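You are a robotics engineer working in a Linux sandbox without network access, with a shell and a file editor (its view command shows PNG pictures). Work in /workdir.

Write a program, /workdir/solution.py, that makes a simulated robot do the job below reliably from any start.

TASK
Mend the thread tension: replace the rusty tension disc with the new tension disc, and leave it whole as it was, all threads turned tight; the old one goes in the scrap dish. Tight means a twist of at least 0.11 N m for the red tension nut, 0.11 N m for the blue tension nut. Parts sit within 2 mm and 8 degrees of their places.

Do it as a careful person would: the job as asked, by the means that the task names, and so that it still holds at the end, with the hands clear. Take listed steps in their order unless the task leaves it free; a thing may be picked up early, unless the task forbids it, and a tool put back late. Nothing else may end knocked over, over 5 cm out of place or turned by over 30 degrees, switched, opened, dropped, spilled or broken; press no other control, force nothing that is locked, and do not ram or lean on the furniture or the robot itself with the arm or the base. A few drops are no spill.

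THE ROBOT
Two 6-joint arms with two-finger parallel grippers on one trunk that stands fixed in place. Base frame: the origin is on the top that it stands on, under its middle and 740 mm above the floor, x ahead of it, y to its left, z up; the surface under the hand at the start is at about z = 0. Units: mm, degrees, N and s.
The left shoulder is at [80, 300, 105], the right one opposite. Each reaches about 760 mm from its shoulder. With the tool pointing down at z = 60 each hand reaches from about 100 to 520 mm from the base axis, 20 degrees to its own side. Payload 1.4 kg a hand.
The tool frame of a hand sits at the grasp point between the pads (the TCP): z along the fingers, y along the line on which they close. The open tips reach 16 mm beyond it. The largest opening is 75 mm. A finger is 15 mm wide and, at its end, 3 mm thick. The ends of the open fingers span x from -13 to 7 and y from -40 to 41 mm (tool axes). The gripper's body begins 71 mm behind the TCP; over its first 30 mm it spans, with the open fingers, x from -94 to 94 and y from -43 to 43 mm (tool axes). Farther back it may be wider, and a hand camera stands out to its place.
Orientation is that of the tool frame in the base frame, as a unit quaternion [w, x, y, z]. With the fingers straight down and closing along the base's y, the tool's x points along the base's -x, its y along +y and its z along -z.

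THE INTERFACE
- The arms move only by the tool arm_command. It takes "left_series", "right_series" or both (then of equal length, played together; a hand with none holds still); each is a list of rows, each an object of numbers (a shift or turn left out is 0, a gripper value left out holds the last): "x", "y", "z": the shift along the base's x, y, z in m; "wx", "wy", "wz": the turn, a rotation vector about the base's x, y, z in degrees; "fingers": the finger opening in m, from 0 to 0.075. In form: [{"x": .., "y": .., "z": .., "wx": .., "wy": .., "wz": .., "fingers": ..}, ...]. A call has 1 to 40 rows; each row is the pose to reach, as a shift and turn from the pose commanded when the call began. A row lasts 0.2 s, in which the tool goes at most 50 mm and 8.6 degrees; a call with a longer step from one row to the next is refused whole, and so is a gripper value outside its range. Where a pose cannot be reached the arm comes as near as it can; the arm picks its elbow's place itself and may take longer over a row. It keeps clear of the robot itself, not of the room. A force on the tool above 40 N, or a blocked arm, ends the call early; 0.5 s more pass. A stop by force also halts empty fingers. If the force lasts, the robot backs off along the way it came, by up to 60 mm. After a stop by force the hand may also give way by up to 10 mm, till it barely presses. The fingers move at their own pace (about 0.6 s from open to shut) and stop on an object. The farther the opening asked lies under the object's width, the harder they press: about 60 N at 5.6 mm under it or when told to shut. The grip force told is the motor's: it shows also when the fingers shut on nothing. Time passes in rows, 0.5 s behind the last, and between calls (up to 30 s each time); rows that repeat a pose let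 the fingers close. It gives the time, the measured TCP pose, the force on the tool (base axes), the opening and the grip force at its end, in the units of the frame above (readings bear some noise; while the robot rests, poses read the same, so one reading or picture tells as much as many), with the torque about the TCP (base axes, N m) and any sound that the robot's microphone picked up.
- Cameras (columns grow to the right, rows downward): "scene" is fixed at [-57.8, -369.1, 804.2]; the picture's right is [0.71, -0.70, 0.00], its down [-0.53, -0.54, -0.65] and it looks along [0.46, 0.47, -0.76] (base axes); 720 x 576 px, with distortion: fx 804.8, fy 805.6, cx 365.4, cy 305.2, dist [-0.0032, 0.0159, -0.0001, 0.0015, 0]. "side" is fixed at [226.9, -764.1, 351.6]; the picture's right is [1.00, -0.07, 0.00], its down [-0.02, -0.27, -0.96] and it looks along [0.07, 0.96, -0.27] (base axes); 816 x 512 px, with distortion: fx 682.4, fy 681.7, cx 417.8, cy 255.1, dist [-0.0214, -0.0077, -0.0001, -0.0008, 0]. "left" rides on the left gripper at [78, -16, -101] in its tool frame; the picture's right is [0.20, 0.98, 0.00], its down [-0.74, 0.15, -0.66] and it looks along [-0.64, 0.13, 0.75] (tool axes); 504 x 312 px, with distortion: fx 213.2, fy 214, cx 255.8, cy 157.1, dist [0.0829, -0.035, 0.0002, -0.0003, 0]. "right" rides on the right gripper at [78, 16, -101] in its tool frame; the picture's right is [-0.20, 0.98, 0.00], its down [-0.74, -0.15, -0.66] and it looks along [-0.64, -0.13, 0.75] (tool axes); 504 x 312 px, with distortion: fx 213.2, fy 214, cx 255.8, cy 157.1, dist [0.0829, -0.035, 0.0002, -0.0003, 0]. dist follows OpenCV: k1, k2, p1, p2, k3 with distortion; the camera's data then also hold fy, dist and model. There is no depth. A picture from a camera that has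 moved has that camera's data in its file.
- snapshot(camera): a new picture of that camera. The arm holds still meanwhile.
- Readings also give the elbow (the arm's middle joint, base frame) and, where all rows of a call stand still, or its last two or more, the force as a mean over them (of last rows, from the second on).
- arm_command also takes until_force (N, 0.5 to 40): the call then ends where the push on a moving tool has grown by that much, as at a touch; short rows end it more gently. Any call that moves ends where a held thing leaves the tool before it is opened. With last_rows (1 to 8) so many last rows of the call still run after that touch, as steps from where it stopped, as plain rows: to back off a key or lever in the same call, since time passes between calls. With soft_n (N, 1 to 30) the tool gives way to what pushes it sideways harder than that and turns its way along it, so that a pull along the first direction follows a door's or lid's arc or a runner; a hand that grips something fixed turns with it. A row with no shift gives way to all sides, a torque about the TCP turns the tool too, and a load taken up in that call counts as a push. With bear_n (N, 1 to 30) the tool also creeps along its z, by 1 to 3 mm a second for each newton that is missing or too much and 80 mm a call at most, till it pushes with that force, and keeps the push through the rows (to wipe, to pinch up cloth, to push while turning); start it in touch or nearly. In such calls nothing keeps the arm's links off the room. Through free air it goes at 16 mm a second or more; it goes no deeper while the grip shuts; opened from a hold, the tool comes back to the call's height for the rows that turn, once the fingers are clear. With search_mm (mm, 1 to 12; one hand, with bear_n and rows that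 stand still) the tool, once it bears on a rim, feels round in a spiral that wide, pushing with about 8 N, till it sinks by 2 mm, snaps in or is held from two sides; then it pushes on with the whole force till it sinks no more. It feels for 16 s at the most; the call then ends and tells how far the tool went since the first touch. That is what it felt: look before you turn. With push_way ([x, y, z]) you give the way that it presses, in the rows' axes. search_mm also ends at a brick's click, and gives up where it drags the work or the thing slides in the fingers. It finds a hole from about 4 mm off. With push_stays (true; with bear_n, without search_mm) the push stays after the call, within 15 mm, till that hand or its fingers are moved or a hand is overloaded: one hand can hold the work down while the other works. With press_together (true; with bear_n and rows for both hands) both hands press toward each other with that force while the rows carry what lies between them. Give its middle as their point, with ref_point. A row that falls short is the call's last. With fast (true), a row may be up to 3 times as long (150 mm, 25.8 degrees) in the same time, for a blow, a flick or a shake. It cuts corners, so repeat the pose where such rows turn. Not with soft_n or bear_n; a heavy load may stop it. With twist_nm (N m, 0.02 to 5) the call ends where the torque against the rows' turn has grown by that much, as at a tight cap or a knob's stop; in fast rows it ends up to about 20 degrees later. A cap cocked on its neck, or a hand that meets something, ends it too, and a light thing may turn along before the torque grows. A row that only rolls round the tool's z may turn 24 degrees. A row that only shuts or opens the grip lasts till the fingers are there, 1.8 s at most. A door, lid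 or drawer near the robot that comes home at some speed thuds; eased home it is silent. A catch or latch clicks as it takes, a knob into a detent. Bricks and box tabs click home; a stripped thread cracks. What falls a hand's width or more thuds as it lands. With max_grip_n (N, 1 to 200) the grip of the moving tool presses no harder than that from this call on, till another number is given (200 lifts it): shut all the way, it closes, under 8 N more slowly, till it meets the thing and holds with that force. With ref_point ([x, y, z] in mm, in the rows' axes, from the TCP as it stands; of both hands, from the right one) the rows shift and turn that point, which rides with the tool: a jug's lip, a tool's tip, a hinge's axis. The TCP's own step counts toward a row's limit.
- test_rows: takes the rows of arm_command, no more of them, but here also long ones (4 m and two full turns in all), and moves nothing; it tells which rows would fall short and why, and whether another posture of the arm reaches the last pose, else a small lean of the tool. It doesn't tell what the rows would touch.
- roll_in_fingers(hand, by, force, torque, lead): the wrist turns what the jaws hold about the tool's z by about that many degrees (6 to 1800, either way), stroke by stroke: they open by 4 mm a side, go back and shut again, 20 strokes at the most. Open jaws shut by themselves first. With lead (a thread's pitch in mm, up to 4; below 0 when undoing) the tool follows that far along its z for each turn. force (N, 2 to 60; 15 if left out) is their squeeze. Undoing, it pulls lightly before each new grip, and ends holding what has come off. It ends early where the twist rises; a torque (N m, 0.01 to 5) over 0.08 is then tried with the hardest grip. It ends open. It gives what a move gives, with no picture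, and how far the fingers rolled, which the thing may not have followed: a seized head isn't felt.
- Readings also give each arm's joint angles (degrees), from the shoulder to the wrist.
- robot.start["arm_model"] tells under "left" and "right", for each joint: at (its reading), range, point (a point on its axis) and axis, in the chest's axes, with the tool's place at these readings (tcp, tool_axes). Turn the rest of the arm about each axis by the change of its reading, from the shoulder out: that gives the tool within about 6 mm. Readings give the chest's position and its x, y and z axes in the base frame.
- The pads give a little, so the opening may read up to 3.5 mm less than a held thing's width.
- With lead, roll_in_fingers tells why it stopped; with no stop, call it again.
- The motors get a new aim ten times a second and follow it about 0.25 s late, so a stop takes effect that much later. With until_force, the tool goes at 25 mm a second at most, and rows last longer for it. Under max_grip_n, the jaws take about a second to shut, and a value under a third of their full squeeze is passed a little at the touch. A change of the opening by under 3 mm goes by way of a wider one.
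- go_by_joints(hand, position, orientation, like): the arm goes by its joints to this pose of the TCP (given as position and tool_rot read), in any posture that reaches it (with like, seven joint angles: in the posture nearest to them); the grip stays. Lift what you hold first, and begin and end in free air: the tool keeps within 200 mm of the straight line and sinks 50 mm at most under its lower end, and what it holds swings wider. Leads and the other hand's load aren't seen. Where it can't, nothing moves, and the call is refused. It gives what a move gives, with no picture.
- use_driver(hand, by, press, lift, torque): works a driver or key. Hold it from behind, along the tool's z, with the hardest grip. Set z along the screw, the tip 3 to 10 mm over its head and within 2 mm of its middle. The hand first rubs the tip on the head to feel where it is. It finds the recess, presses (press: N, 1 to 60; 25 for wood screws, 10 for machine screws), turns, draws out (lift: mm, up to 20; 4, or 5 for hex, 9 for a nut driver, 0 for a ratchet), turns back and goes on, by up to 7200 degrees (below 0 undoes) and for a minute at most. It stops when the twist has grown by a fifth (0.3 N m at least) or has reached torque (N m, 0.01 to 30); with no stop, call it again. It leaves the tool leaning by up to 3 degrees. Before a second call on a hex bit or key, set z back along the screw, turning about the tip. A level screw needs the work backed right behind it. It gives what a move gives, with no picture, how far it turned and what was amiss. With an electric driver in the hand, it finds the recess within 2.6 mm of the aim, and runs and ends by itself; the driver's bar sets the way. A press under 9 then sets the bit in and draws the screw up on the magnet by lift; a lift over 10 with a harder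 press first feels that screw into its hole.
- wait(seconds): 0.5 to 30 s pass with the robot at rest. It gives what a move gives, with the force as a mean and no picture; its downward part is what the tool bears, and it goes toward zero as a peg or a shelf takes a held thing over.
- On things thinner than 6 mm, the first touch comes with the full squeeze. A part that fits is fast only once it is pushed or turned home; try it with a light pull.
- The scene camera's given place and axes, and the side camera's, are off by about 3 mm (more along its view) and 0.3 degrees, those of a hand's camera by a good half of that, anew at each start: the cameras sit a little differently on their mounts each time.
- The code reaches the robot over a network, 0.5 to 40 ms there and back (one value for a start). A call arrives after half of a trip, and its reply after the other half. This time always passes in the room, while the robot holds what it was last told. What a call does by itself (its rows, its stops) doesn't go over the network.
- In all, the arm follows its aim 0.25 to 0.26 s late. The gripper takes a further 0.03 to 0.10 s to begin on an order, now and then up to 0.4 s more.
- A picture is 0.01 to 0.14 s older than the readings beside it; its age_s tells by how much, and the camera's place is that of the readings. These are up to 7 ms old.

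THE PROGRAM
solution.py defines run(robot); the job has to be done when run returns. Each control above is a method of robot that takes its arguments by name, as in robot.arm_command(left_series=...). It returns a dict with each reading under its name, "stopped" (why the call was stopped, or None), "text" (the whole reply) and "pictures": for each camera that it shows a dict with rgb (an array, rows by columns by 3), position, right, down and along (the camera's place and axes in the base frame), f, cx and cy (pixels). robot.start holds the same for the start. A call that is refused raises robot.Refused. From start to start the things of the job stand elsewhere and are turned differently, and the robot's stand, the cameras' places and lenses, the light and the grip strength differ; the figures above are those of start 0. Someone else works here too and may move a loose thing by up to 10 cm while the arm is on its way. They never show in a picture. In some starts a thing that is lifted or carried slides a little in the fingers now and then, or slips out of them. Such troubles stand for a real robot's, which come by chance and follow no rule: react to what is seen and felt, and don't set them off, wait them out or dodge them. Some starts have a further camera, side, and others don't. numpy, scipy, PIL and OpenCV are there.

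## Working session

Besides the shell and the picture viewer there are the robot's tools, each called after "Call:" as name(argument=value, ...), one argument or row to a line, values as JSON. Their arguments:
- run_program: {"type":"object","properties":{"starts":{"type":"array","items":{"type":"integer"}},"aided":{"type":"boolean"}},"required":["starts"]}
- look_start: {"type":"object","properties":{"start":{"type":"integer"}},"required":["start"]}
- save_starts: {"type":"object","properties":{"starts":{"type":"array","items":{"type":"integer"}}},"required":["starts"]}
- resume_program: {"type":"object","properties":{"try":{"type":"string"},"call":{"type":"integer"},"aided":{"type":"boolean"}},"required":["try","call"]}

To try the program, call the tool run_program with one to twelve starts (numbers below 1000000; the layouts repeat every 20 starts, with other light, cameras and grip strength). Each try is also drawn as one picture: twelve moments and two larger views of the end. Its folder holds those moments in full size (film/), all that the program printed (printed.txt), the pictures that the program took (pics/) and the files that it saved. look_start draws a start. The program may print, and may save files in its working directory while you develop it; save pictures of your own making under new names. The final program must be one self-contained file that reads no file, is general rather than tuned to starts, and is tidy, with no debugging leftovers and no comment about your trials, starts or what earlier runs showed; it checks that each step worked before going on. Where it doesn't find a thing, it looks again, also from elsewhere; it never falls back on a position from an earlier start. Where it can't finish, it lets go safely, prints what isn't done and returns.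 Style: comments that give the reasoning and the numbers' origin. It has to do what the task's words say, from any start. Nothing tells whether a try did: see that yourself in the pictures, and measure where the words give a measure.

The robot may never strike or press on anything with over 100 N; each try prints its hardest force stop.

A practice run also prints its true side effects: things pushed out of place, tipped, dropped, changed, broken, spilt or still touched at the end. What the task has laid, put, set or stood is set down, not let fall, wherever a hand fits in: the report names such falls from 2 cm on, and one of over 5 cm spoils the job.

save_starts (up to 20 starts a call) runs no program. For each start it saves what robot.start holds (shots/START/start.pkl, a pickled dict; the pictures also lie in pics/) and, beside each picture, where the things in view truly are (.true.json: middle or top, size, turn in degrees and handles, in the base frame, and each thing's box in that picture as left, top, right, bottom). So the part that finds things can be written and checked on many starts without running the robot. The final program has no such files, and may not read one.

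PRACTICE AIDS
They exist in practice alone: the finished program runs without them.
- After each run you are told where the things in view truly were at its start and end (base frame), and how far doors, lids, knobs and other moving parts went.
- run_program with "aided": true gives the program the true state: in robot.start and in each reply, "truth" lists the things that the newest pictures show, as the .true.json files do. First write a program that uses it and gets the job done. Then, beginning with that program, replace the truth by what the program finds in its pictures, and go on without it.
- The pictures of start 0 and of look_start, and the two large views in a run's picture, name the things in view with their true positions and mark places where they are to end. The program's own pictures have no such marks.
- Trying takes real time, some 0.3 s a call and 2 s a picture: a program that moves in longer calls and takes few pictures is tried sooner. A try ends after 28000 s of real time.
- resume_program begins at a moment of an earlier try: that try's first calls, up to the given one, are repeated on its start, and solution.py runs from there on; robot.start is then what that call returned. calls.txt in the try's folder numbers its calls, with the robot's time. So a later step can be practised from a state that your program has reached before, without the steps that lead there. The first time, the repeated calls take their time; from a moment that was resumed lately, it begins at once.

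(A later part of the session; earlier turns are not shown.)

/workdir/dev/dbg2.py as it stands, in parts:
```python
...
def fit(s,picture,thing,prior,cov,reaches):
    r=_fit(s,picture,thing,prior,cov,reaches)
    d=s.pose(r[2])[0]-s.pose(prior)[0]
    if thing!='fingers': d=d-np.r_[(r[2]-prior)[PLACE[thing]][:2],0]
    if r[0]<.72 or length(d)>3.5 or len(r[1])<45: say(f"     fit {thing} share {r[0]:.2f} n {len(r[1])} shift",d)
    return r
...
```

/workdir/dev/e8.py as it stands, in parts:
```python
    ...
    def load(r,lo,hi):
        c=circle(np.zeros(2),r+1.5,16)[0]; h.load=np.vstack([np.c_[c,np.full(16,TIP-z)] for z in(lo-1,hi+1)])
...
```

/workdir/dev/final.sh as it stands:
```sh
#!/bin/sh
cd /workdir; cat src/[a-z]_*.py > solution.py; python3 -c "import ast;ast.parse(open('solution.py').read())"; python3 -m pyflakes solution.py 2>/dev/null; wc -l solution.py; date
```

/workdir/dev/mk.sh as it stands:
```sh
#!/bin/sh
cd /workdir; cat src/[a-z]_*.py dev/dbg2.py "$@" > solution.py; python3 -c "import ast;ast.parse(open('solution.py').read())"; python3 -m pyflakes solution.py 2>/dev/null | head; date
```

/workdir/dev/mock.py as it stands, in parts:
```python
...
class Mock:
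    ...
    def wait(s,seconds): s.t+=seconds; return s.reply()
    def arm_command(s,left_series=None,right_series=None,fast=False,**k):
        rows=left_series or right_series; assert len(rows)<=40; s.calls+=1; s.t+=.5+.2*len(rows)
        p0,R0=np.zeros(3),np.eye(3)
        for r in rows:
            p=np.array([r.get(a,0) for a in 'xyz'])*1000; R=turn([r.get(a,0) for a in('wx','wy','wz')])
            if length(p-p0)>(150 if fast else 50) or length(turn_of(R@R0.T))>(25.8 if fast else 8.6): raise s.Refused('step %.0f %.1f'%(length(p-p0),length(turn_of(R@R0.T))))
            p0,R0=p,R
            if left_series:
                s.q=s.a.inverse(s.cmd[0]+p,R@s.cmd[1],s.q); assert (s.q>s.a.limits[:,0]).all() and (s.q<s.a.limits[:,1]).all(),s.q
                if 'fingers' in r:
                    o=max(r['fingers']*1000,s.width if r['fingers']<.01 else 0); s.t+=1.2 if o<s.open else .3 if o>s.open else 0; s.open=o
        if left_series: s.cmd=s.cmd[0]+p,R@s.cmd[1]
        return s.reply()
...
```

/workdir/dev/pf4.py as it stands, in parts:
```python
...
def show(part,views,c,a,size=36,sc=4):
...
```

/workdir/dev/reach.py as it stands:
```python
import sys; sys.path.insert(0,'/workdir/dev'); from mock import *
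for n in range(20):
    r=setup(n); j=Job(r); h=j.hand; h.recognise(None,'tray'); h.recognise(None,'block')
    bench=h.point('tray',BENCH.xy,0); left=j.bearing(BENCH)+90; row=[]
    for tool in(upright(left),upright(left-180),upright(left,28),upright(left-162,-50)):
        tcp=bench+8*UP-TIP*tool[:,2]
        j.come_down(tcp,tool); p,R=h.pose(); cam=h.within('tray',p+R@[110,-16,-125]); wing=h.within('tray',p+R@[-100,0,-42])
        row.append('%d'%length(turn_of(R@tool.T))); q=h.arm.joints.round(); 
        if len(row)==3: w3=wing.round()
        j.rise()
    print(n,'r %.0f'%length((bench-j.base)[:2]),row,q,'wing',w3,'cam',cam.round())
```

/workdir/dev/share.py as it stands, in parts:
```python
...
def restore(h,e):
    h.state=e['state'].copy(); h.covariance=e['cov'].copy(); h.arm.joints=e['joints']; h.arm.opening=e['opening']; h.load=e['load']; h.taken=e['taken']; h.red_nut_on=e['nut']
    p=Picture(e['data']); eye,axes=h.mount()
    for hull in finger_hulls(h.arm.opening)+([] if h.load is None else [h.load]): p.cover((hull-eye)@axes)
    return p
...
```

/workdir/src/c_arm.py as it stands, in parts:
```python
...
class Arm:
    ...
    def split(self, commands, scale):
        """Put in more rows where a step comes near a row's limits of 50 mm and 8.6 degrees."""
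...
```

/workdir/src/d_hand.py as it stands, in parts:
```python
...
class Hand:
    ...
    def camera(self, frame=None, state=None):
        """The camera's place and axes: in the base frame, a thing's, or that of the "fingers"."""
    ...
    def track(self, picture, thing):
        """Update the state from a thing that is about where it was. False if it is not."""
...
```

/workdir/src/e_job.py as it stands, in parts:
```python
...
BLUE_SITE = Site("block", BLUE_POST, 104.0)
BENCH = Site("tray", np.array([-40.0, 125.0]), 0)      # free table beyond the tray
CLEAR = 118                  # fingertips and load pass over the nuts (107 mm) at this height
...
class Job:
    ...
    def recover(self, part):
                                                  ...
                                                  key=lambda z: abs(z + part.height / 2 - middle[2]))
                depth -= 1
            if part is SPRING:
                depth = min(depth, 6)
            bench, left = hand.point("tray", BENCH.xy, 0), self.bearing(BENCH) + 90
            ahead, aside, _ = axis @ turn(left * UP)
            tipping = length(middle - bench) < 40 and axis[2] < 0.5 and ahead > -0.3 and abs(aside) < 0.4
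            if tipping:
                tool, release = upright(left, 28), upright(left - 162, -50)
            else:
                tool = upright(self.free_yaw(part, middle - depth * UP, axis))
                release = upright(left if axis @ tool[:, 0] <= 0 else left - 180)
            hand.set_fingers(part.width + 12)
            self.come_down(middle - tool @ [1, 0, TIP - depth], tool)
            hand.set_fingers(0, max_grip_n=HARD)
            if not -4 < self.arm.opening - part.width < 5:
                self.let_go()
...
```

```bash
cd /workdir; sed -i 's/upright(left - 162, -50)/upright(left - 170, -50)/; s/np.array(\[-40.0, 125.0\])/np.array([-60.0, 125.0])/' src/e_job.py; sed -i 's/left-162/left-170/' dev/reach.py; python3 dev/reach.py | awk 'NR%4==0'; dev/mk.sh dev/inj.py; sed -i 's/def arm_command(s,left_series=None,right_series=None,fast=False,\*\*k):/def arm_command(s,left_series=None,right_series=None,fast=False,**k):/' dev/mock.py; dev/final.sh; python3 dev/smoke.py 3; dev/mk.sh dev/inj.py
```

```text
3 r 282 ['0', '0', '0', '0'] [ -34.   14.  120.   60.   42. -109.] wing [-170.   93.] cam [-212.   32.]
7 r 385 ['0', '0', '0', '0'] [ -38.   31.   95.   61.   40. -100.] wing [-169.   89.] cam [-209.   27.]
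11 r 380 ['0', '0', '0', '0'] [ -25.   30.   96.   61.   40. -101.] wing [-174.  112.] cam [-226.   59.]
15 r 408 ['0', '0', '0', '0'] [-40.  35.  88.  63.  40. -99.] wing [-167.   84.] cam [-205.   20.]
19 r 330 ['0', '0', '0', '0'] [ -45.   22.  109.   59.   41. -104.] wing [-165.   78.] cam [-198.   12.]
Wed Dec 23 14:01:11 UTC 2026
1474 solution.py
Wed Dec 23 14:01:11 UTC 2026
Done.
3 sim 428 calls 207 pics 74 cpu 7
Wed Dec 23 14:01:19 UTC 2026
```

Call:
run_program(
  starts=[20,22,24,29],
  aided=true,
)

```text
start 20: the program ran to its end; ended at 1019 s after 621 calls; force stops 0; side effects: none; picture: runs/031_start20/film.png
truly, at the start (base frame, mm): tension block middle [340.0, 38.0, 52.0], turned -90.0 degrees; felt pad middle [341.0, 83.0, 54.0], turned -90.0 degrees; tension disc middle [287.0, 213.0, 22.0], turned -90.0 degrees; tension disc middle [341.0, 83.0, 61.0], turned -90.0 degrees; felt pad middle [341.0, 83.0, 65.0], turned -90.0 degrees; spring cup middle [341.0, 83.0, 70.0], turned -90.0 degrees; cone spring middle [341.0, 83.0, 79.0], turned -90.0 degrees; stop washer middle [341.0, 83.0, 90.0], turned -90.0 degrees; felt pad middle [340.0, -7.0, 54.0], turned -90.0 degrees; tension disc middle [340.0, -7.0, 58.0], turned -90.0 degrees; tension disc middle [340.0, -7.0, 61.0], turned -90.0 degrees; felt pad middle [340.0, -7.0, 65.0], turned -90.0 degrees; spring cup middle [340.0, -7.0, 71.0], turned -90.0 degrees; cone spring middle [340.0, -7.0, 79.0], turned -90.0 degrees; stop washer middle [340.0, -7.0, 90.0], turned -90.0 degrees; red tension nut middle [341.0, 83.0, 100.0], turned -90.0 degrees
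truly, at the end (base frame, mm): tension block middle [340.0, 38.0, 52.0], turned -90.0 degrees; felt pad middle [341.0, 83.0, 54.0], turned -92.0 degrees; tension disc middle [282.0, 209.0, 22.0], turned -90.0 degrees; tension disc middle [279.0, 329.0, 22.0], turned -22.0 degrees; felt pad middle [350.0, 209.0, 22.0], turned -154.0 degrees; spring cup middle [351.0, 330.0, 24.0], turned 108.0 degrees; cone spring middle [316.0, 299.0, 15.0], turned -70.0 degrees; stop washer middle [351.0, 269.0, 22.0], turned -135.0 degrees; felt pad middle [340.0, -7.0, 54.0], turned -90.0 degrees; tension disc middle [340.0, -7.0, 58.0], turned -90.0 degrees; tension disc middle [340.0, -7.0, 61.0], turned -90.0 degrees; felt pad middle [340.0, -7.0, 65.0], turned -90.0 degrees; spring cup middle [340.0, -7.0, 71.0], turned -90.0 degrees; cone spring middle [340.0, -7.0, 79.0], turned -90.0 degrees; stop washer middle [340.0, -7.0, 90.0], turned -90.0 degrees; red tension nut middle [280.0, 389.0, 28.0], turned 177.0 degrees
With the red nut: a part has slipped out of the fingers.
[130 224s] !!  red nut ok ['z36', '0', 'w24']
With the washer: a part has slipped out of the fingers.
[186 309s] !!  washer ok ['z30', '0', 'w20']
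With the cup: a part has slipped out of the fingers.
[286 478s] !!  cup ok ['z36', '8', 'w29', '0', 'w28']
With the felt pad: a part has slipped out of the fingers.
[347 573s] !!  felt pad ok ['z121', '0(true 11)', 'w27']
With the upper disc: a part has slipped out of the fingers.
With the rusty disc: a part has slipped out of the fingers.
With the new disc: a part has slipped out of the fingers.
[618 1016s] !! FAILED ['z84', '68(true 0) FAR', 'w0', '74(true 0) FAR', 'w0', '63(true 180)', 'w0', '60(true 180) FAR', 'w0', '62(true 180) FAR', 'w0', '119(true 0) FAR', 'w0', '119(true 180) FAR', 'w0', '63(true 180)', 'w0']
Stopped: the fallen new disc cannot be taken up right side up.
Not done: put on the new disc; put on the upper disc; put on the felt pad; put on the cup; put on the spring; put on the washer; put on the red nut; tighten the blue nut.
[621 1019s] real 884 in calls 791

start 22: the program ran to its end; ended at 1138 s after 642 calls; force stops 0; side effects: none; picture: runs/031_start22/film.png
truly, at the start (base frame, mm): tension block middle [297.0, 101.0, 52.0], turned -87.0 degrees; felt pad middle [294.0, 146.0, 54.0], turned -87.0 degrees; tension disc middle [296.0, 282.0, 22.0], turned -87.0 degrees; tension disc middle [294.0, 146.0, 61.0], turned -87.0 degrees; felt pad middle [294.0, 146.0, 65.0], turned -87.0 degrees; spring cup middle [294.0, 146.0, 70.0], turned -87.0 degrees; cone spring middle [294.0, 146.0, 79.0], turned -87.0 degrees; stop washer middle [294.0, 146.0, 90.0], turned -87.0 degrees; felt pad middle [300.0, 57.0, 54.0], turned -87.0 degrees; tension disc middle [300.0, 57.0, 58.0], turned -87.0 degrees; tension disc middle [300.0, 57.0, 61.0], turned -87.0 degrees; felt pad middle [300.0, 57.0, 65.0], turned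 -87.0 degrees; spring cup middle [300.0, 57.0, 71.0], turned -87.0 degrees; cone spring middle [300.0, 57.0, 79.0], turned -87.0 degrees; stop washer middle [300.0, 57.0, 90.0], turned -87.0 degrees; red tension nut middle [294.0, 146.0, 100.0], turned -87.0 degrees
truly, at the end (base frame, mm): tension block middle [297.0, 101.0, 52.0], turned -87.0 degrees; felt pad middle [295.0, 147.0, 54.0], turned -89.0 degrees; tension disc middle [296.0, 281.0, 22.0], turned -87.0 degrees; tension disc middle [293.0, 340.0, 22.0], turned 119.0 degrees; felt pad middle [366.0, 284.0, 22.0], turned -68.0 degrees; spring cup middle [363.0, 344.0, 24.0], turned -68.0 degrees; cone spring middle [327.0, 374.0, 15.0], turned -142.0 degrees; stop washer middle [290.0, 400.0, 22.0], turned -158.0 degrees; felt pad middle [300.0, 57.0, 54.0], turned -87.0 degrees; tension disc middle [300.0, 57.0, 58.0], turned -87.0 degrees; tension disc middle [300.0, 57.0, 61.0], turned -87.0 degrees; felt pad middle [300.0, 57.0, 65.0], turned -87.0 degrees; spring cup middle [300.0, 57.0, 71.0], turned -87.0 degrees; cone spring middle [300.0, 57.0, 79.0], turned -87.0 degrees; stop washer middle [300.0, 57.0, 90.0], turned -87.0 degrees; red tension nut middle [287.0, 460.0, 28.0], turned -101.0 degrees
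With the red nut: a part has slipped out of the fingers.
[146 260s] !!  red nut ok ['z38', '165(true 0)', 'w24', '0', 'w23']
With the washer: a part has slipped out of the fingers.
[208 354s] !!  washer ok ['z43', '0', 'w21']
With the spring: a part has slipped out of the fingers.
[264 442s] !!  spring ok ['z28', '0', 'w18']
With the cup: a part has slipped out of the fingers.
With the felt pad: a part has slipped out of the fingers.
With the upper disc: a part has slipped out of the fingers.
[426 686s] !!  upper disc ok ['z40', '38', 'w32', '0', 'w31']
With the rusty disc: a part has slipped out of the fingers.
[639 1132s] !! FAILED ['z25', '180', 'w0', '110', 'w0', '110', 'w0', '141', 'w0', '127', 'w0', '129', 'w0', '129', 'w0', '128', 'w0']
Stopped: the fallen rusty disc cannot be taken up right side up.
Not done: take off the rusty disc; put on the new disc; put on the upper disc; put on the felt pad; put on the cup; put on the spring; put on the washer; put on the red nut; tighten the blue nut.
[642 1138s] real 970 in calls 828

start 24: the program ran to its end; ended at 842 s after 505 calls; force stops 0; side effects: none; picture: runs/031_start24/film.png
truly, at the start (base frame, mm): tension block middle [142.0, 84.0, 52.0], turned -86.0 degrees; tension disc middle [175.0, 266.0, 22.0], turned -85.0 degrees; tension disc middle [139.0, 129.0, 61.0], turned -86.0 degrees; felt pad middle [139.0, 129.0, 65.0], turned -86.0 degrees; spring cup middle [139.0, 129.0, 70.0], turned -86.0 degrees; cone spring middle [139.0, 129.0, 79.0], turned -86.0 degrees; stop washer middle [139.0, 129.0, 90.0], turned -86.0 degrees; tension disc middle [145.0, 39.0, 58.0], turned -86.0 degrees; tension disc middle [145.0, 39.0, 61.0], turned -86.0 degrees; felt pad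 middle [145.0, 39.0, 65.0], turned -86.0 degrees; spring cup middle [145.0, 39.0, 71.0], turned -86.0 degrees; cone spring middle [145.0, 39.0, 79.0], turned -86.0 degrees; stop washer middle [145.0, 39.0, 90.0], turned -86.0 degrees; red tension nut middle [139.0, 129.0, 100.0], turned -86.0 degrees; blue tension nut middle [145.0, 39.0, 99.0], turned -86.0 degrees; rusty tension disc middle [139.0, 129.0, 58.0], turned -86.0 degrees
truly, at the end (base frame, mm): tension block middle [142.0, 84.0, 52.0], turned -86.0 degrees; tension disc middle [138.0, 129.0, 58.0], turned -123.0 degrees; tension disc middle [161.0, 443.0, 22.0], turned -17.0 degrees; felt pad middle [241.0, 328.0, 22.0], turned -140.0 degrees; spring cup middle [246.0, 268.0, 24.0], turned 128.0 degrees; cone spring middle [205.0, 354.0, 15.0], turned -17.0 degrees; stop washer middle [236.0, 387.0, 22.0], turned -66.0 degrees; tension disc middle [145.0, 39.0, 58.0], turned -86.0 degrees; tension disc middle [145.0, 39.0, 61.0], turned -86.0 degrees; felt pad middle [145.0, 39.0, 65.0], turned -86.0 degrees; spring cup middle [145.0, 39.0, 71.0], turned -86.0 degrees; cone spring middle [145.0, 39.0, 79.0], turned -86.0 degrees; stop washer middle [145.0, 39.0, 90.0], turned -86.0 degrees; red tension nut middle [232.0, 447.0, 28.0], turned -72.0 degrees; blue tension nut middle [145.0, 39.0, 99.0], turned -86.0 degrees; rusty tension disc middle [296.0, 148.0, 6.0], turned 172.0 degrees
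With the red nut: a part has slipped out of the fingers.
[144 264s] !!  red nut ok ['z38', '164(true 0)', 'w24', '0', 'w23']
With the washer: a part has slipped out of the fingers.
With the cup: a part has slipped out of the fingers.
[286 484s] !!  cup ok ['z34', '9', 'w28', '0', 'w29']
With the felt pad: a part has slipped out of the fingers.
[340 569s] !!  felt pad ok ['z39', '0', 'w26']
With the upper disc: a part has slipped out of the fingers.
[396 658s] !!  upper disc ok ['z35', '0', 'w31']
With the rusty disc: a part has slipped out of the fingers.
[446 744s] !!  rusty disc ok ['z142', '0', 'w32']
With the new disc: a part has slipped out of the fingers.
[503 839s] !! FAILED ['z107', 'w30']
Stopped: the tray cannot be followed in the pictures.
Not done: put on the upper disc; put on the felt pad; put on the cup; put on the spring; put on the washer; put on the red nut; tighten the blue nut.
[505 842s] real 776 in calls 703

start 29: the program ran to its end; ended at 586 s after 304 calls; force stops 0; side effects: none; picture: runs/031_start29/film.png
truly, at the start (base frame, mm): tension block middle [231.0, 79.0, 52.0], turned -71.0 degrees; felt pad middle [216.0, 122.0, 54.0], turned -71.0 degrees; tension disc middle [283.0, 267.0, 22.0], turned -96.0 degrees; tension disc middle [216.0, 122.0, 61.0], turned -71.0 degrees; felt pad middle [216.0, 122.0, 65.0], turned -71.0 degrees; spring cup middle [216.0, 122.0, 70.0], turned -71.0 degrees; cone spring middle [216.0, 122.0, 79.0], turned -71.0 degrees; stop washer middle [216.0, 122.0, 90.0], turned -71.0 degrees; felt pad middle [246.0, 37.0, 54.0], turned -71.0 degrees; tension disc middle [246.0, 37.0, 58.0], turned -71.0 degrees; tension disc middle [246.0, 37.0, 61.0], turned -71.0 degrees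; felt pad middle [246.0, 37.0, 65.0], turned -71.0 degrees; spring cup middle [246.0, 37.0, 71.0], turned -71.0 degrees; cone spring middle [246.0, 37.0, 79.0], turned -71.0 degrees; stop washer middle [246.0, 37.0, 90.0], turned -71.0 degrees; red tension nut middle [216.0, 122.0, 100.0], turned -71.0 degrees
truly, at the end (base frame, mm): tension block middle [231.0, 79.0, 52.0], turned -71.0 degrees; felt pad middle [216.0, 122.0, 54.0], turned -71.0 degrees; tension disc middle [285.0, 264.0, 22.0], turned -96.0 degrees; tension disc middle [216.0, 122.0, 61.0], turned -71.0 degrees; felt pad middle [216.0, 122.0, 65.0], turned -71.0 degrees; spring cup middle [216.0, 122.0, 70.0], turned -71.0 degrees; cone spring middle [216.0, 122.0, 79.0], turned -71.0 degrees; stop washer middle [216.0, 122.0, 90.0], turned -71.0 degrees; felt pad middle [246.0, 37.0, 54.0], turned -71.0 degrees; tension disc middle [246.0, 37.0, 58.0], turned -71.0 degrees; tension disc middle [246.0, 37.0, 61.0], turned -71.0 degrees; felt pad middle [246.0, 37.0, 65.0], turned -71.0 degrees; spring cup middle [246.0, 37.0, 71.0], turned -71.0 degrees; cone spring middle [246.0, 37.0, 79.0], turned -71.0 degrees; stop washer middle [246.0, 37.0, 90.0], turned -71.0 degrees; red tension nut middle [455.0, 399.0, 13.0], turned 50.0 degrees
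With the red nut: a part has slipped out of the fingers.
[301 582s] !! FAILED ['z35', '180', 'w23', '180', 'w23', '89', 'w23', '50(true 90)', 'w24', '155(true 90)', 'w15', '143(true 90)', 'w15', '90', 'w23', '47(true 90)', 'w24']
Stopped: the fallen red nut cannot be taken up right side up.
Not done: take off the red nut; take off the washer; take off the spring; take off the cup; take off the felt pad; take off the upper disc; take off the rusty disc; put on the new disc; put on the upper disc; put on the felt pad; put on the cup; put on the spring; put on the washer; put on the red nut; tighten the blue nut.
[304 586s] real 552 in calls 502
```

```bash
cd /workdir; f(){ grep -E "drop|change|located|roll [-0-9]|came down|shut|>>" $1/full.txt | tail -$2 | cut -c1-170; }; f runs/031_start29 42; echo; f runs/031_start20 40 | head -16; echo;  f runs/031_start22 48 | head -20; tail -12 runs/031_start24/full.txt | cut -c1-200
```

```text
[95 176s]    came down lag [ 0.99 -0.18  4.32] tips z 5.5 rot [-0. -0. -0.] F [1.5 0.6 6.2] q [-16.  16. 110.  55.  88.  12.]
[96 177s]    shut 23.2
[102 191s]    came down lag [1.13 0.31 2.81] tips z 2.0 rot [ 0. -0.  0.] F [0.5 0.7 1.4] q [-21.  35.  83.  62.  88.  83.]
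[112 212s]    change 0.83 [-60. 121.]
[120 221s]    located red nut [-64. 126.] 7.3 axis [ 0.  0. -1.] match 0.54 true tilt 180 z [0.0, 15.0] off [-3. -2.  1.]
[125 235s]    came down lag [ 0.5  -1.    5.94] tips z 2.7 rot [ 0. -0. -0.] F [2.8 4.1 3.5] q [-31.  44.  77.  68.  61.  71.]
[126 236s]    shut 23.2
[132 254s]    came down lag [-1.56 -0.81  1.24] tips z 7.0 rot [-0.  0.  0.] F [0.  0.  3.1] q [-29.  37.  87.  63.  38. -98.]
[142 275s]    change 0.85 [-54. 110.]
[150 284s]    located red nut [-56. 117.] 11.1 axis [ 0.1  -0.99  0.02] match 0.40 true tilt 90 z [-3.0, 27.0] off [-5.  0.  1.]
[150 284s]    roll 95 r 406
[155 298s]    came down lag [1.19 0.38 0.43] tips z 7.4 rot [ 0. -0. -0.] F [ 0.8 -0.4  1.8] q [-21.  32.  86.  62.  88.  88.]
[156 299s]    shut 23.2
[162 316s]    came down lag [ 0.25 -0.1   1.12] tips z 8.4 rot [-0. -0. -0.] F [-0.3 -0.2  2.3] q [ -8.  35.  82.  64.  88. -85.]
[172 337s]    change 0.84 [-61. 117.]
[180 346s]    located red nut [-64. 123.] 10.8 axis [-0.39 -0.66  0.64] match 0.35 true tilt 90 z [-3.0, 27.0] off [-3. -4.  1.]
[180 346s]    roll 60 r 415
[185 359s]    came down lag [0.8  0.44 3.02] tips z 5.0 rot [ 0. -0. -0.] F [ 0.3 -0.5  0.9] q [-20.  40.  74.  67.  88.  54.]
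[186 360s]    shut 24.5
[192 376s]    came down lag [-0.41 -0.51  0.73] tips z 4.9 rot [-0. -0. -0.] F [1.2 0.3 0.6] q [ -8.  35.  82.  64.  88. -85.]
[202 397s]    change 0.84 [-62. 116.]
[210 406s]    located red nut [-62. 124.] 9.7 axis [ 0.4   0.1  -0.91] match 0.36 true tilt 90 z [-3.0, 27.0] off [-6.  2.  2.]
[210 406s]    roll 15 r 415
[215 418s]    came down lag [-2.11 -0.92  0.54] tips z -0.6 rot [-0.  0. -0.] F [3.4 0.8 2.1] q [-16.  45.  67.  69.  88.  13.]
[216 419s]    shut 14.6
[226 440s]    change 0.84 [-60. 116.]
[234 448s]    located red nut [-59. 122.] 11.2 axis [ 0.48  0.36 -0.8 ] match 0.35 true tilt 90 z [-3.0, 27.0] off [-5.  3.  1.]
[234 448s]    roll 35 r 412
[239 460s]    came down lag [-1.   -0.56  1.94] tips z 3.2 rot [-0. -0. -0.] F [-0.2 -0.5  1. ] q [-18.  43.  70.  68.  88.  31.]
[240 461s]    shut 14.6
[250 482s]    change 0.84 [-60. 116.]
[258 491s]    located red nut [-62. 123.] 11.1 axis [ 0.56 -0.83 -0.  ] match 0.40 true tilt 90 z [-2.0, 27.0] off [-5.  1.  2.]
[258 491s]    roll -55 r 414
[263 505s]    came down lag [-1.5  -0.78  0.3 ] tips z 7.4 rot [-0.  0. -0.] F [-0.2 -0.4  0.8] q [-10.  41.  72.  68.  88. -51.]
[264 506s]    shut 23.2
[270 522s]    came down lag [1.8  0.35 2.42] tips z 8.6 rot [ 0. -0. -0.] F [ 0.1 -1.2  1.3] q [-20.  35.  81.  64.  88.  83.]
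[280 543s]    change 0.83 [-60. 121.]
[288 552s]    located red nut [-63. 126.] 11.2 axis [-0.43 -0.59  0.68] match 0.37 true tilt 90 z [-2.0, 27.0] off [-4. -2.  2.]
[288 552s]    roll 55 r 418
[293 564s]    came down lag [0.1  0.69 1.14] tips z 3.2 rot [ 0. -0. -0.] F [-0.5 -0.2  1.8] q [-20.  41.  72.  67.  88.  49.]
[294 565s]    shut 24.5
[300 581s]    came down lag [-1.28  0.64  0.97] tips z 2.4 rot [0. 0. 0.] F [ 0.9 -0.2  2.5] q [ -8.  36.  82.  64.  88. -84.]

[435 712s]    change 0.61 [121.  -3.]
[443 719s]    located new disc [123.  -1.] 14.8 axis [-0.17 -0.91  0.38] match 0.39 true tilt 0 z [20.0, 24.0] off [-35.  26.   7.]
[443 719s]    roll 85 r 287
[448 732s]    came down lag [ 0.43  0.06 -0.87] tips z 9.2 rot [-0. -0.  0.] F [-0.4  0.   0.7] q [ 15.   9. 118.  53.  87.  77.]
[449 733s]    shut 0.0
[459 752s]    change 0.57 [119. -56.]
[467 760s]    located new disc [124. -53.] 15.4 axis [-0.19 -0.94  0.28] match 0.45 true tilt 0 z [20.0, 24.0] off [17. 27.  7.]
[467 760s]    roll -60 r 241
[472 774s]    came down lag [-0.32 -0.13  0.02] tips z 10.9 rot [0. 0. 0.] F [ 0.7 -0.3  2.3] q [ 38.   3. 124.  53.  86. -51.]
[473 775s]    shut 0.0
[483 795s]    change 0.56 [-35.   5.]
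[491 803s]    located new disc [-32. -16.] 20.9 axis [ 0.88 -0.14  0.46] match 0.29 true tilt 180 z [20.0, 24.0] off [-19. -12.   1.]
[491 803s]    roll -10 r 247
[496 816s]    came down lag [0.52 0.28 0.64] tips z 16.7 rot [-0.  0.  0.] F [0.7 0.  0.8] q [ -8.   8. 117.  55.  87.  -8.]
[497 817s]    shut 0.0
[507 835s]    change 0.57 [-60.  59.]

[382 613s]    came down lag [-0.15  0.14  2.04] tips z 4.9 rot [ 0.  0. -0.] F [1.3 0.2 3.4] q [-13.  33.  85.  60.  91. -85.]
[392 633s]    change 0.79 [-56. 117.]
[400 642s]    located upper disc [-58. 126.] 0.8 axis [0. 0. 1.] match 0.71 true tilt 0 z [0.0, 4.0] off [5. 6. 1.]
[400 642s]    roll 70 r 406
[405 654s]    came down lag [0.14 0.51 2.1 ] tips z -0.9 rot [ 0. -0.  0.] F [0.9 0.7 1.5] q [-25.  36.  81.  60.  91.  63.]
[406 655s]    shut 31.3
[436 702s]    shut 30.3
[446 720s] -- drop rusty disc at [525. -17.] 25
[456 746s]    change 0.29 [317. -72.]
[464 753s]    located rusty disc [529. -18.] 1.0 axis [ 0.  0. -1.] match 0.37 
[464 753s]    roll 70 r 532
[469 771s]    came down lag [-1.65  2.74 10.86] tips z 8.0 rot [-8. -5. -0.] F [ 4.1 -3.7  2.5] q [55. 64. 29. 76. 89. 63.]
[470 773s]    shut 0.0
[480 798s]    change 0.42 [565. -71.]
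[488 806s]    located rusty disc [551. -72.] 18.5 axis [-0.92  0.19 -0.35] match 0.54 
[488 806s]    roll 75 r 530
[493 824s]    came down lag [ 0.05  0.98 14.85] tips z 28.9 rot [-9. -4.  0.] F [ 2.1 -3.8  3.1] q [61. 63. 26. 79. 89. 68.]
[494 825s]    shut 0.0
[504 851s]    change 0.45 [505. -76.]
[512 859s]    located rusty disc [507. -76.] 13.8 axis [-0.91  0.23 -0.34] match 0.43 
[497 825s]      fit tray share 0.28 n 111 shift [-1.17  0.07  0.23]
[497 825s]      fit tray share 0.28 n 111 shift [ 2.13 -1.66  0.21]
[497 825s]      fit tray share 0.28 n 117 shift [-5.33 -1.66  0.19]
[497 825s]      fit tray share 0.28 n 113 shift [ 7.09 -1.66  0.17]
[497 825s] == survey real 763 in calls 695
[501 835s]      fit block share 0.00 n 0 shift [0. 0. 0.]
[503 839s]      fit tray share 0.21 n 101 shift [-0.88  0.54  0.25]
[503 839s]      fit tray share 0.21 n 100 shift [ 2.43 -1.72  0.32]
[503 839s]      fit tray share 0.28 n 107 shift [-5.19 -1.68  0.28]
[503 839s]      fit tray share 0.14 n 104 shift [7.49 0.58 0.38]
[503 839s] !! FAILED ['z107', 'w30']
[505 842s] real 776 in calls 703
```

```bash
cd /workdir; cat > dev/locs.py <<'E'
import sys,glob; sys.path.insert(0,'/workdir/dev'); from pf4 import *
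def loc_cases(pattern):
    out=[]
    for d in sorted(glob.glob('/workdir/runs/'+pattern)):
        L=pickle.load(open(d+'/log.pkl','rb')); n=int(d.split('start')[-1]); h=mk(n)
        for i,e in enumerate(L):
            if 'loc' not in e: continue
            V=[]
            for k in range(i-3,i+1):
                p=restore(h,L[k]); h.load=None
                for t in('block','tray'): h.track(p,t)
                V.append((p,h.camera()))
            name,near,eye,r=e['loc']; out.append(dict(d=d,n=e['n'],part=PARTS[name],views=V,near=near,eye=eye,r=r,true=e.get('true'),state=h.state.copy()))
    return out
if __name__=='__main__':
    C=loc_cases(sys.argv[1]); C=[c for c in C if sys.argv[2] in c['part'].name]
    cv2.imwrite('/tmp/v.png',np.vstack([show(c['part'],c['views'],c['r'][0],c['r'][1],40,5) for c in C[int(sys.argv[3]):int(sys.argv[4])]]))
E
python3 dev/locs.py 031_start29 nut 2 7; python3 - <<'E'
import pickle,numpy as np
for s in (20,22,24):
  L=pickle.load(open(f'/workdir/runs/031_start{s}/log.pkl','rb')); p=None
  for e in L:
    t=e['state'][24:27]-np.r_[e['state'][21:23],0]
    if p is not None and np.abs(t-p).max()>1 and e['n']>40: print(s,e['n'],(t-p).round(1))
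    p=t
E
grep -nE "drop|located|roll [-0-9]|came down|shut" runs/031_start20/full.txt | head -24 | cut -c1-150
```

```text
20 96 [-3.3 -1.9  1.2]
20 102 [ 5.8 -1.  -1.2]
20 104 [ 5.2  1.1 -1. ]
20 135 [-1.7 -0.3  0.4]
20 154 [ 1.3  1.4 -0.4]
20 158 [-5.4 -2.6  1.2]
20 160 [-1.5 -0.   0.3]
20 162 [ 3.3 -0.5 -0.7]
20 166 [ 1.3  1.5 -0.2]
20 222 [ 0.1  1.6 -0.3]
20 226 [-1.3 -2.1  0.2]
20 252 [ 1.2  2.2 -0.1]
20 256 [-1.5 -1.4  0.3]
20 305 [-0.4  2.  -0. ]
20 309 [ 0.1 -1.9 -0.1]
20 431 [-0.8  2.2 -0. ]
20 435 [-0.2 -1.6 -0. ]
20 453 [-1.   1.6  0.4]
20 459 [ 0.5 -1.  -0.2]
20 483 [ 0.1 -1.5 -0.1]
20 491 [-0.4  1.6  0.2]
20 503 [-3.   1.1  0.3]
20 531 [ 0.5 -1.5 -0.2]
20 551 [0.1 1.2 0.1]
20 555 [ 0.  -1.4 -0.1]
20 575 [-0.1  1.4  0.2]
20 579 [ 0.1 -1.  -0.1]
20 599 [-0.2  1.4  0.2]
20 603 [ 0.1 -1.3 -0.1]
20 611 [0.3 1.8 0. ]
22 182 [-1.8  1.3  0.4]
24 72 [ 1.3 -0.3 -0.3]
24 88 [-0.2 -3.8 -0.2]
24 230 [1.3 1.  0.1]
24 491 [-0.7  1.7  0.2]
22:[90 159s] -- drop red nut at [-81. -32.] 36
32:[108 185s]    located red nut [-89. -36.] 29.3 axis [0. 0. 1.] match 0.51 true tilt 0 z [20.0, 35.0] off [-1. -2. -1.]
33:[108 185s]    roll 70 r 245
34:[113 197s]    came down lag [ 0.57  0.28 -0.15] tips z 16.9 rot [-0.  0. -0.] F [ 0.5 -0.5  1.5] q [-32.   2. 124.  54.  87.  62.]
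35:[114 198s]    shut 23.6
50:[138 237s]    shut 19.8
58:[148 249s] -- drop washer at [35. 30.] 30
64:[166 274s]    located washer [30. 35.] 22.3 axis [ 0.  0. -1.] match 0.49 true tilt 0 z [20.0, 24.0] off [ 1. -4. -0.]
65:[166 274s]    roll 70 r 299
66:[171 286s]    came down lag [ 0.4   0.08 -0.48] tips z 16.5 rot [0. 0. 0.] F [ 0.4 -0.4  1.3] q [ -3.  14. 111.  56.  87.  64.]
67:[172 287s]    shut 20.5
81:[192 319s]    shut 16.7
93:[208 342s]    shut 27.6
100:[216 354s] -- drop cup at [-25.  33.] 36
107:[234 380s]    located cup [-30.  36.] 23.3 axis [-0.15 -0.    0.99] match 0.51 true tilt 0 z [20.0, 27.0] off [-1. -4.  1.]
108:[234 380s]    roll 15 r 300
109:[239 392s]    came down lag [0.28 0.75 0.21] tips z 16.1 rot [-0.  0.  0.] F [0.1 0.7 1.3] q [ -9.  19. 104.  58.  87.  14.]
110:[240 393s]    shut 28.8
113:[246 409s]    came down lag [-1.64  0.5   2.55] tips z -0.5 rot [ 0. -0.  0.] F [-0.6  0.   1.3] q [ -4.  30.  91.  58.  87. -82.]
121:[264 438s]    located cup [-61. 123.] 3.2 axis [0. 0. 1.] match 0.58 true tilt 0 z [0.0, 7.0] off [-1. -5.  1.]
122:[264 438s]    roll 70 r 390
123:[269 451s]    came down lag [-0.29  0.28  1.67] tips z -1.3 rot [-0.  0. -0.] F [1.1 1.2 2.7] q [-17.  34.  86.  61.  87.  65.]
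124:[270 452s]    shut 27.6
139:[294 491s]    shut 26.4
```

View /tmp/v.png

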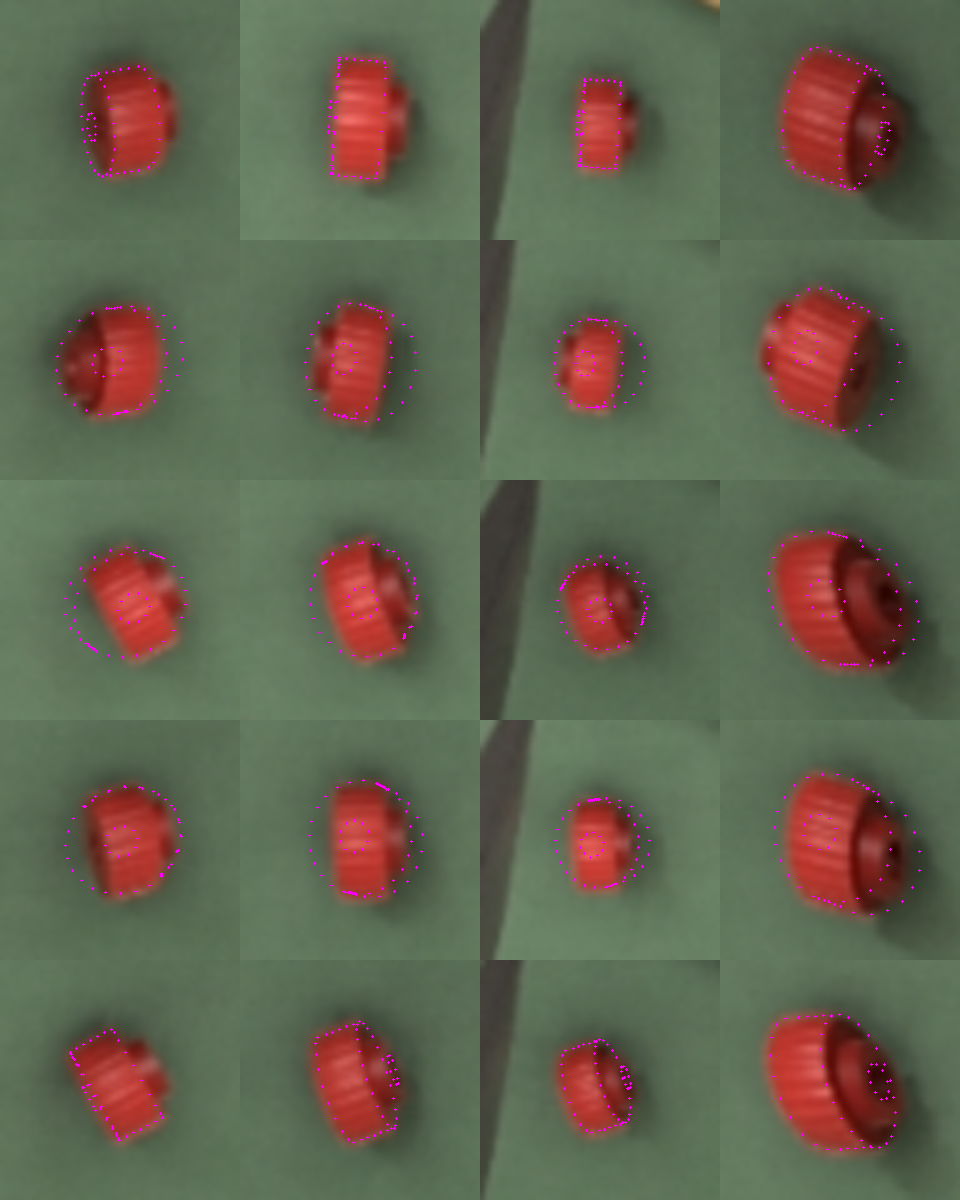

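```bash
cd /workdir; python3 - <<'E'
import pickle,numpy as np
L=pickle.load(open(f'/workdir/runs/031_start20/log.pkl','rb')); p=None
for e in L:
    c=[t['centre'] for t in (e['truth'] or []) if t['name']=='tension disc' and np.hypot(t['centre'][0]-285,t['centre'][1]-211)<12]
    if c and c[0]!=p: print(e['n'],c[0]); p=c[0]
    if c and e['n']<110: print('.',e['n'],end='')
E
sed -n 14,31p runs/031_start20/full.txt | cut -c1-220; sed -n 84,96p runs/031_start20/calls.txt | cut -c1-200
```

```text
3 [287.0, 213.0, 22.0]
. 3. 5. 7. 9. 11. 13. 15. 17. 19. 21. 23. 25. 27. 29. 31. 33. 35. 37. 39. 41. 8894 [288.0, 208.0, 22.0]
. 94. 96. 98. 100. 102. 104. 106. 108327 [287.0, 209.0, 22.0]
350 [285.0, 208.0, 22.0]
429 [286.0, 208.0, 22.0]
501 [284.0, 210.0, 22.0]
621 [282.0, 209.0, 22.0]
[67 110s]      roll tips z 95.1 lag [ 0.1  -0.4  -4.14] tz -0.08 q6 106 lag 0.0 23.6 28.3
[71 119s]      roll tips z 95.4 lag [-0.19 -0.   -4.46] tz -0.06 q6 106 lag 0.2 23.9 28.2
[75 127s]      roll tips z 96.2 lag [ 0.2   0.61 -4.26] tz -0.02 q6 106 lag 0.3 23.6 27.6
[79 136s]      roll tips z 96.2 lag [ 0.06  0.   -4.94] tz -0.07 q6 106 lag 0.3 23.9 29.1
[83 145s]      roll tips z 101.5 lag [-0.15 -0.23 -0.25] tz -0.02 q6 106 lag -0.3 23.6 28.3
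[84 147s]      roll tips z 108.2 lag [-0.18 -0.52  0.52] tz 0.0 q6 106 lag -0.1 23.6 28.2
[88 154s]      held red nut tilt 1 z [118.0, 133.0] true-est [ 1.69 -8.18 -1.12] open 23.6
[88 154s]    load red nut [ 0.    0.   14.55] -> [-0.05  0.   14.55] open 23.6
[90 159s] -- drop red nut at [-81. -32.] 36
[94 166s]      fit tray share 0.89 n 398 shift [-1.16  3.48  0.88]
[96 170s]      fit block share 0.00 n 0 shift [0. 0. 0.]
[98 174s]      fit tray share 0.92 n 110 shift [-10.56   2.17   1.88]
[100 177s]      fit tray share 0.86 n 383 shift [-4.01  7.29  0.52]
[100 177s]    change 0.91 [-102.  -22.]
[102 180s]      fit block share 0.68 n 53 shift [ 0.9   1.28 -0.11]
[104 182s]      fit block share 0.00 n 0 shift [0. 0. 0.]
[106 184s]      fit block share 0.00 n 0 shift [0. 0. 0.]
[108 185s]      fit block share 0.00 n 0 shift [0. 0. 0.]
84 147.1 s arm_command
85 148.3 s arm_command
86 150.4 s arm_command
87 153.6 s arm_command
88 153.6 s snapshot
89 157.6 s arm_command
90 159.3 s arm_command
91 160.3 s arm_command
92 162.7 s arm_command
93 166.1 s arm_command
94 166.1 s snapshot
95 169.7 s arm_command
96 169.7 s snapshot
```

```bash
cd /workdir; cat > /tmp/t7.py <<'E'
import sys,glob; sys.path.insert(0,'/workdir/dev'); from share import *
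from multiprocessing import Pool
def one(d):
    cv2.setNumThreads(1)
    L=pickle.load(open(d+'/log.pkl','rb')); h=mk(int(d.split('start')[-1])); out=[]
    for e in L[8:]:
        p=restore(h,e)
        for thing in('block','tray'):
            sh,pts,st,cov=h.fit(p,thing,h.state,h.covariance,(7,4,2,2))
            if sh>.62 and len(pts)>35:
                ch=st-h.state; out.append((e['n'],thing[0],len(pts),round(float(np.sqrt(ch@np.linalg.solve(h.covariance,ch))),1)))
    return d,out
if __name__=='__main__':
    for d,o in Pool(2).map(one,sorted(glob.glob('/workdir/runs/028_start*'))[:4]+sorted(glob.glob('/workdir/runs/031_start2[02]'))):
        m=[x[3] for x in o]; print(d[-11:],np.percentile(m,[50,90,97]).round(1),[x for x in o if x[3]>4.6][:14])
E
time python3 /tmp/t7.py
```

```text
/028_start0 [1.6 2.6 3.1] []
/028_start1 [2.2 4.6 5.8] [(80, 't', 247, 5.5), (83, 't', 236, 5.6), (98, 't', 217, 5.6), (100, 'b', 152, 5.2), (100, 't', 229, 7.9), (102, 't', 226, 5.8), (104, 't', 232, 5.8), (136, 't', 207, 6.7), (140, 't', 218, 4.7)]
028_start13 [1.6 3.1 4.2] []
/028_start3 [1.5 2.6 3.1] []
031_start20 [1.9 3.3 4.2] [(94, 't', 400, 6.9), (100, 't', 387, 4.7), (106, 't', 370, 4.7), (118, 't', 326, 4.7), (137, 't', 144, 6.3), (140, 't', 142, 4.9), (621, 't', 225, 5.9)]
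031_start22 [1.6 2.7 3.3] []
real	0m51.002s
user	1m35.906s
sys	0m0.594s
```

```bash
cd /workdir; python3 - <<'E'
import pickle,numpy as np,glob
for d in sorted(glob.glob('/workdir/runs/0[23]*_start*')):
    try: L=pickle.load(open(d+'/log.pkl','rb'))
    except Exception: continue
    p0=None; out=[]
    for e in L:
        c=[t['centre'] for t in (e.get('truth') or []) if t['name']=='tension disc' and abs(t['centre'][2]-22)<1 and t['tilt']>170]
        if not c: continue
        c=np.array(c[0])
        if p0 is not None and np.abs(c-p0).max()>2: out.append((e['n'],(c-p0)[:2].tolist()))
        p0=c
    if out: print(d[-12:],out[:5])
E
sed -n 8,24p runs/028_start1/full.txt | cut -c1-170
```

```text
/031_start20 [(94, [1.0, -5.0])]
/031_start24 [(80, [-1.0, -4.0])]
/031_start29 [(106, [2.0, -3.0])]
[25 30s]      roll tips z 95.0 lag [-1.35 -0.37 -1.12] tz -0.07 q6 101 lag 0.3 23.5 25.8
[26 33s]      roll tips z 95.0 lag [ 0.34  0.51 -7.13] tz 0.02 q6 102 lag -0.3 23.5 25.7
[27 33s]      roll tips z 94.5 lag [0.82 0.09 2.36] tz 0.0 q6 102 lag -0.2 23.5 25.9
[31 42s]      roll tips z 92.9 lag [-0.86 -1.14 -3.88] tz -0.06 q6 101 lag 0.3 23.9 26.7
[35 50s]      roll tips z 92.4 lag [-0.31 -0.39 -5.  ] tz -0.04 q6 101 lag 0.4 23.6 31.0
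[39 59s]      roll tips z 93.4 lag [-0.09  0.02 -4.63] tz -0.06 q6 102 lag 0.1 23.9 25.6
[43 67s]      roll tips z 94.1 lag [ 0.7   0.07 -4.46] tz -0.03 q6 102 lag 0.2 23.6 26.4
[47 76s]      roll tips z 94.7 lag [ 0.02  0.14 -4.56] tz 0.0 q6 101 lag 0.6 23.9 25.9
[51 85s]      roll tips z 95.1 lag [-0.41 -0.15 -4.8 ] tz -0.05 q6 102 lag 0.0 23.6 26.5
[55 94s]      roll tips z 95.5 lag [ 0.33  0.66 -5.  ] tz -0.04 q6 102 lag 0.4 23.6 32.0
[59 103s]      roll tips z 96.2 lag [ 0.4  -0.14 -4.92] tz -0.05 q6 101 lag 0.5 23.8 25.9
[63 111s]      roll tips z 101.8 lag [-0.46  0.53  0.04] tz -0.04 q6 102 lag -0.1 23.6 31.3
[64 114s]      roll tips z 107.9 lag [ 0.02 -1.17  0.2 ] tz -0.04 q6 102 lag -0.5 23.6 31.4
[71 122s] !!  red nut above z [20.0, 35.0] tilt 0 tray xy [90. 35.] from site 2
[73 124s]      fit block share 0.63 n 74 shift [ 0.95  1.83 -0.29]
[75 125s]      fit block share 0.86 n 61 shift [ 8.29 -2.04 -0.27]
[75 125s] == take washer
```

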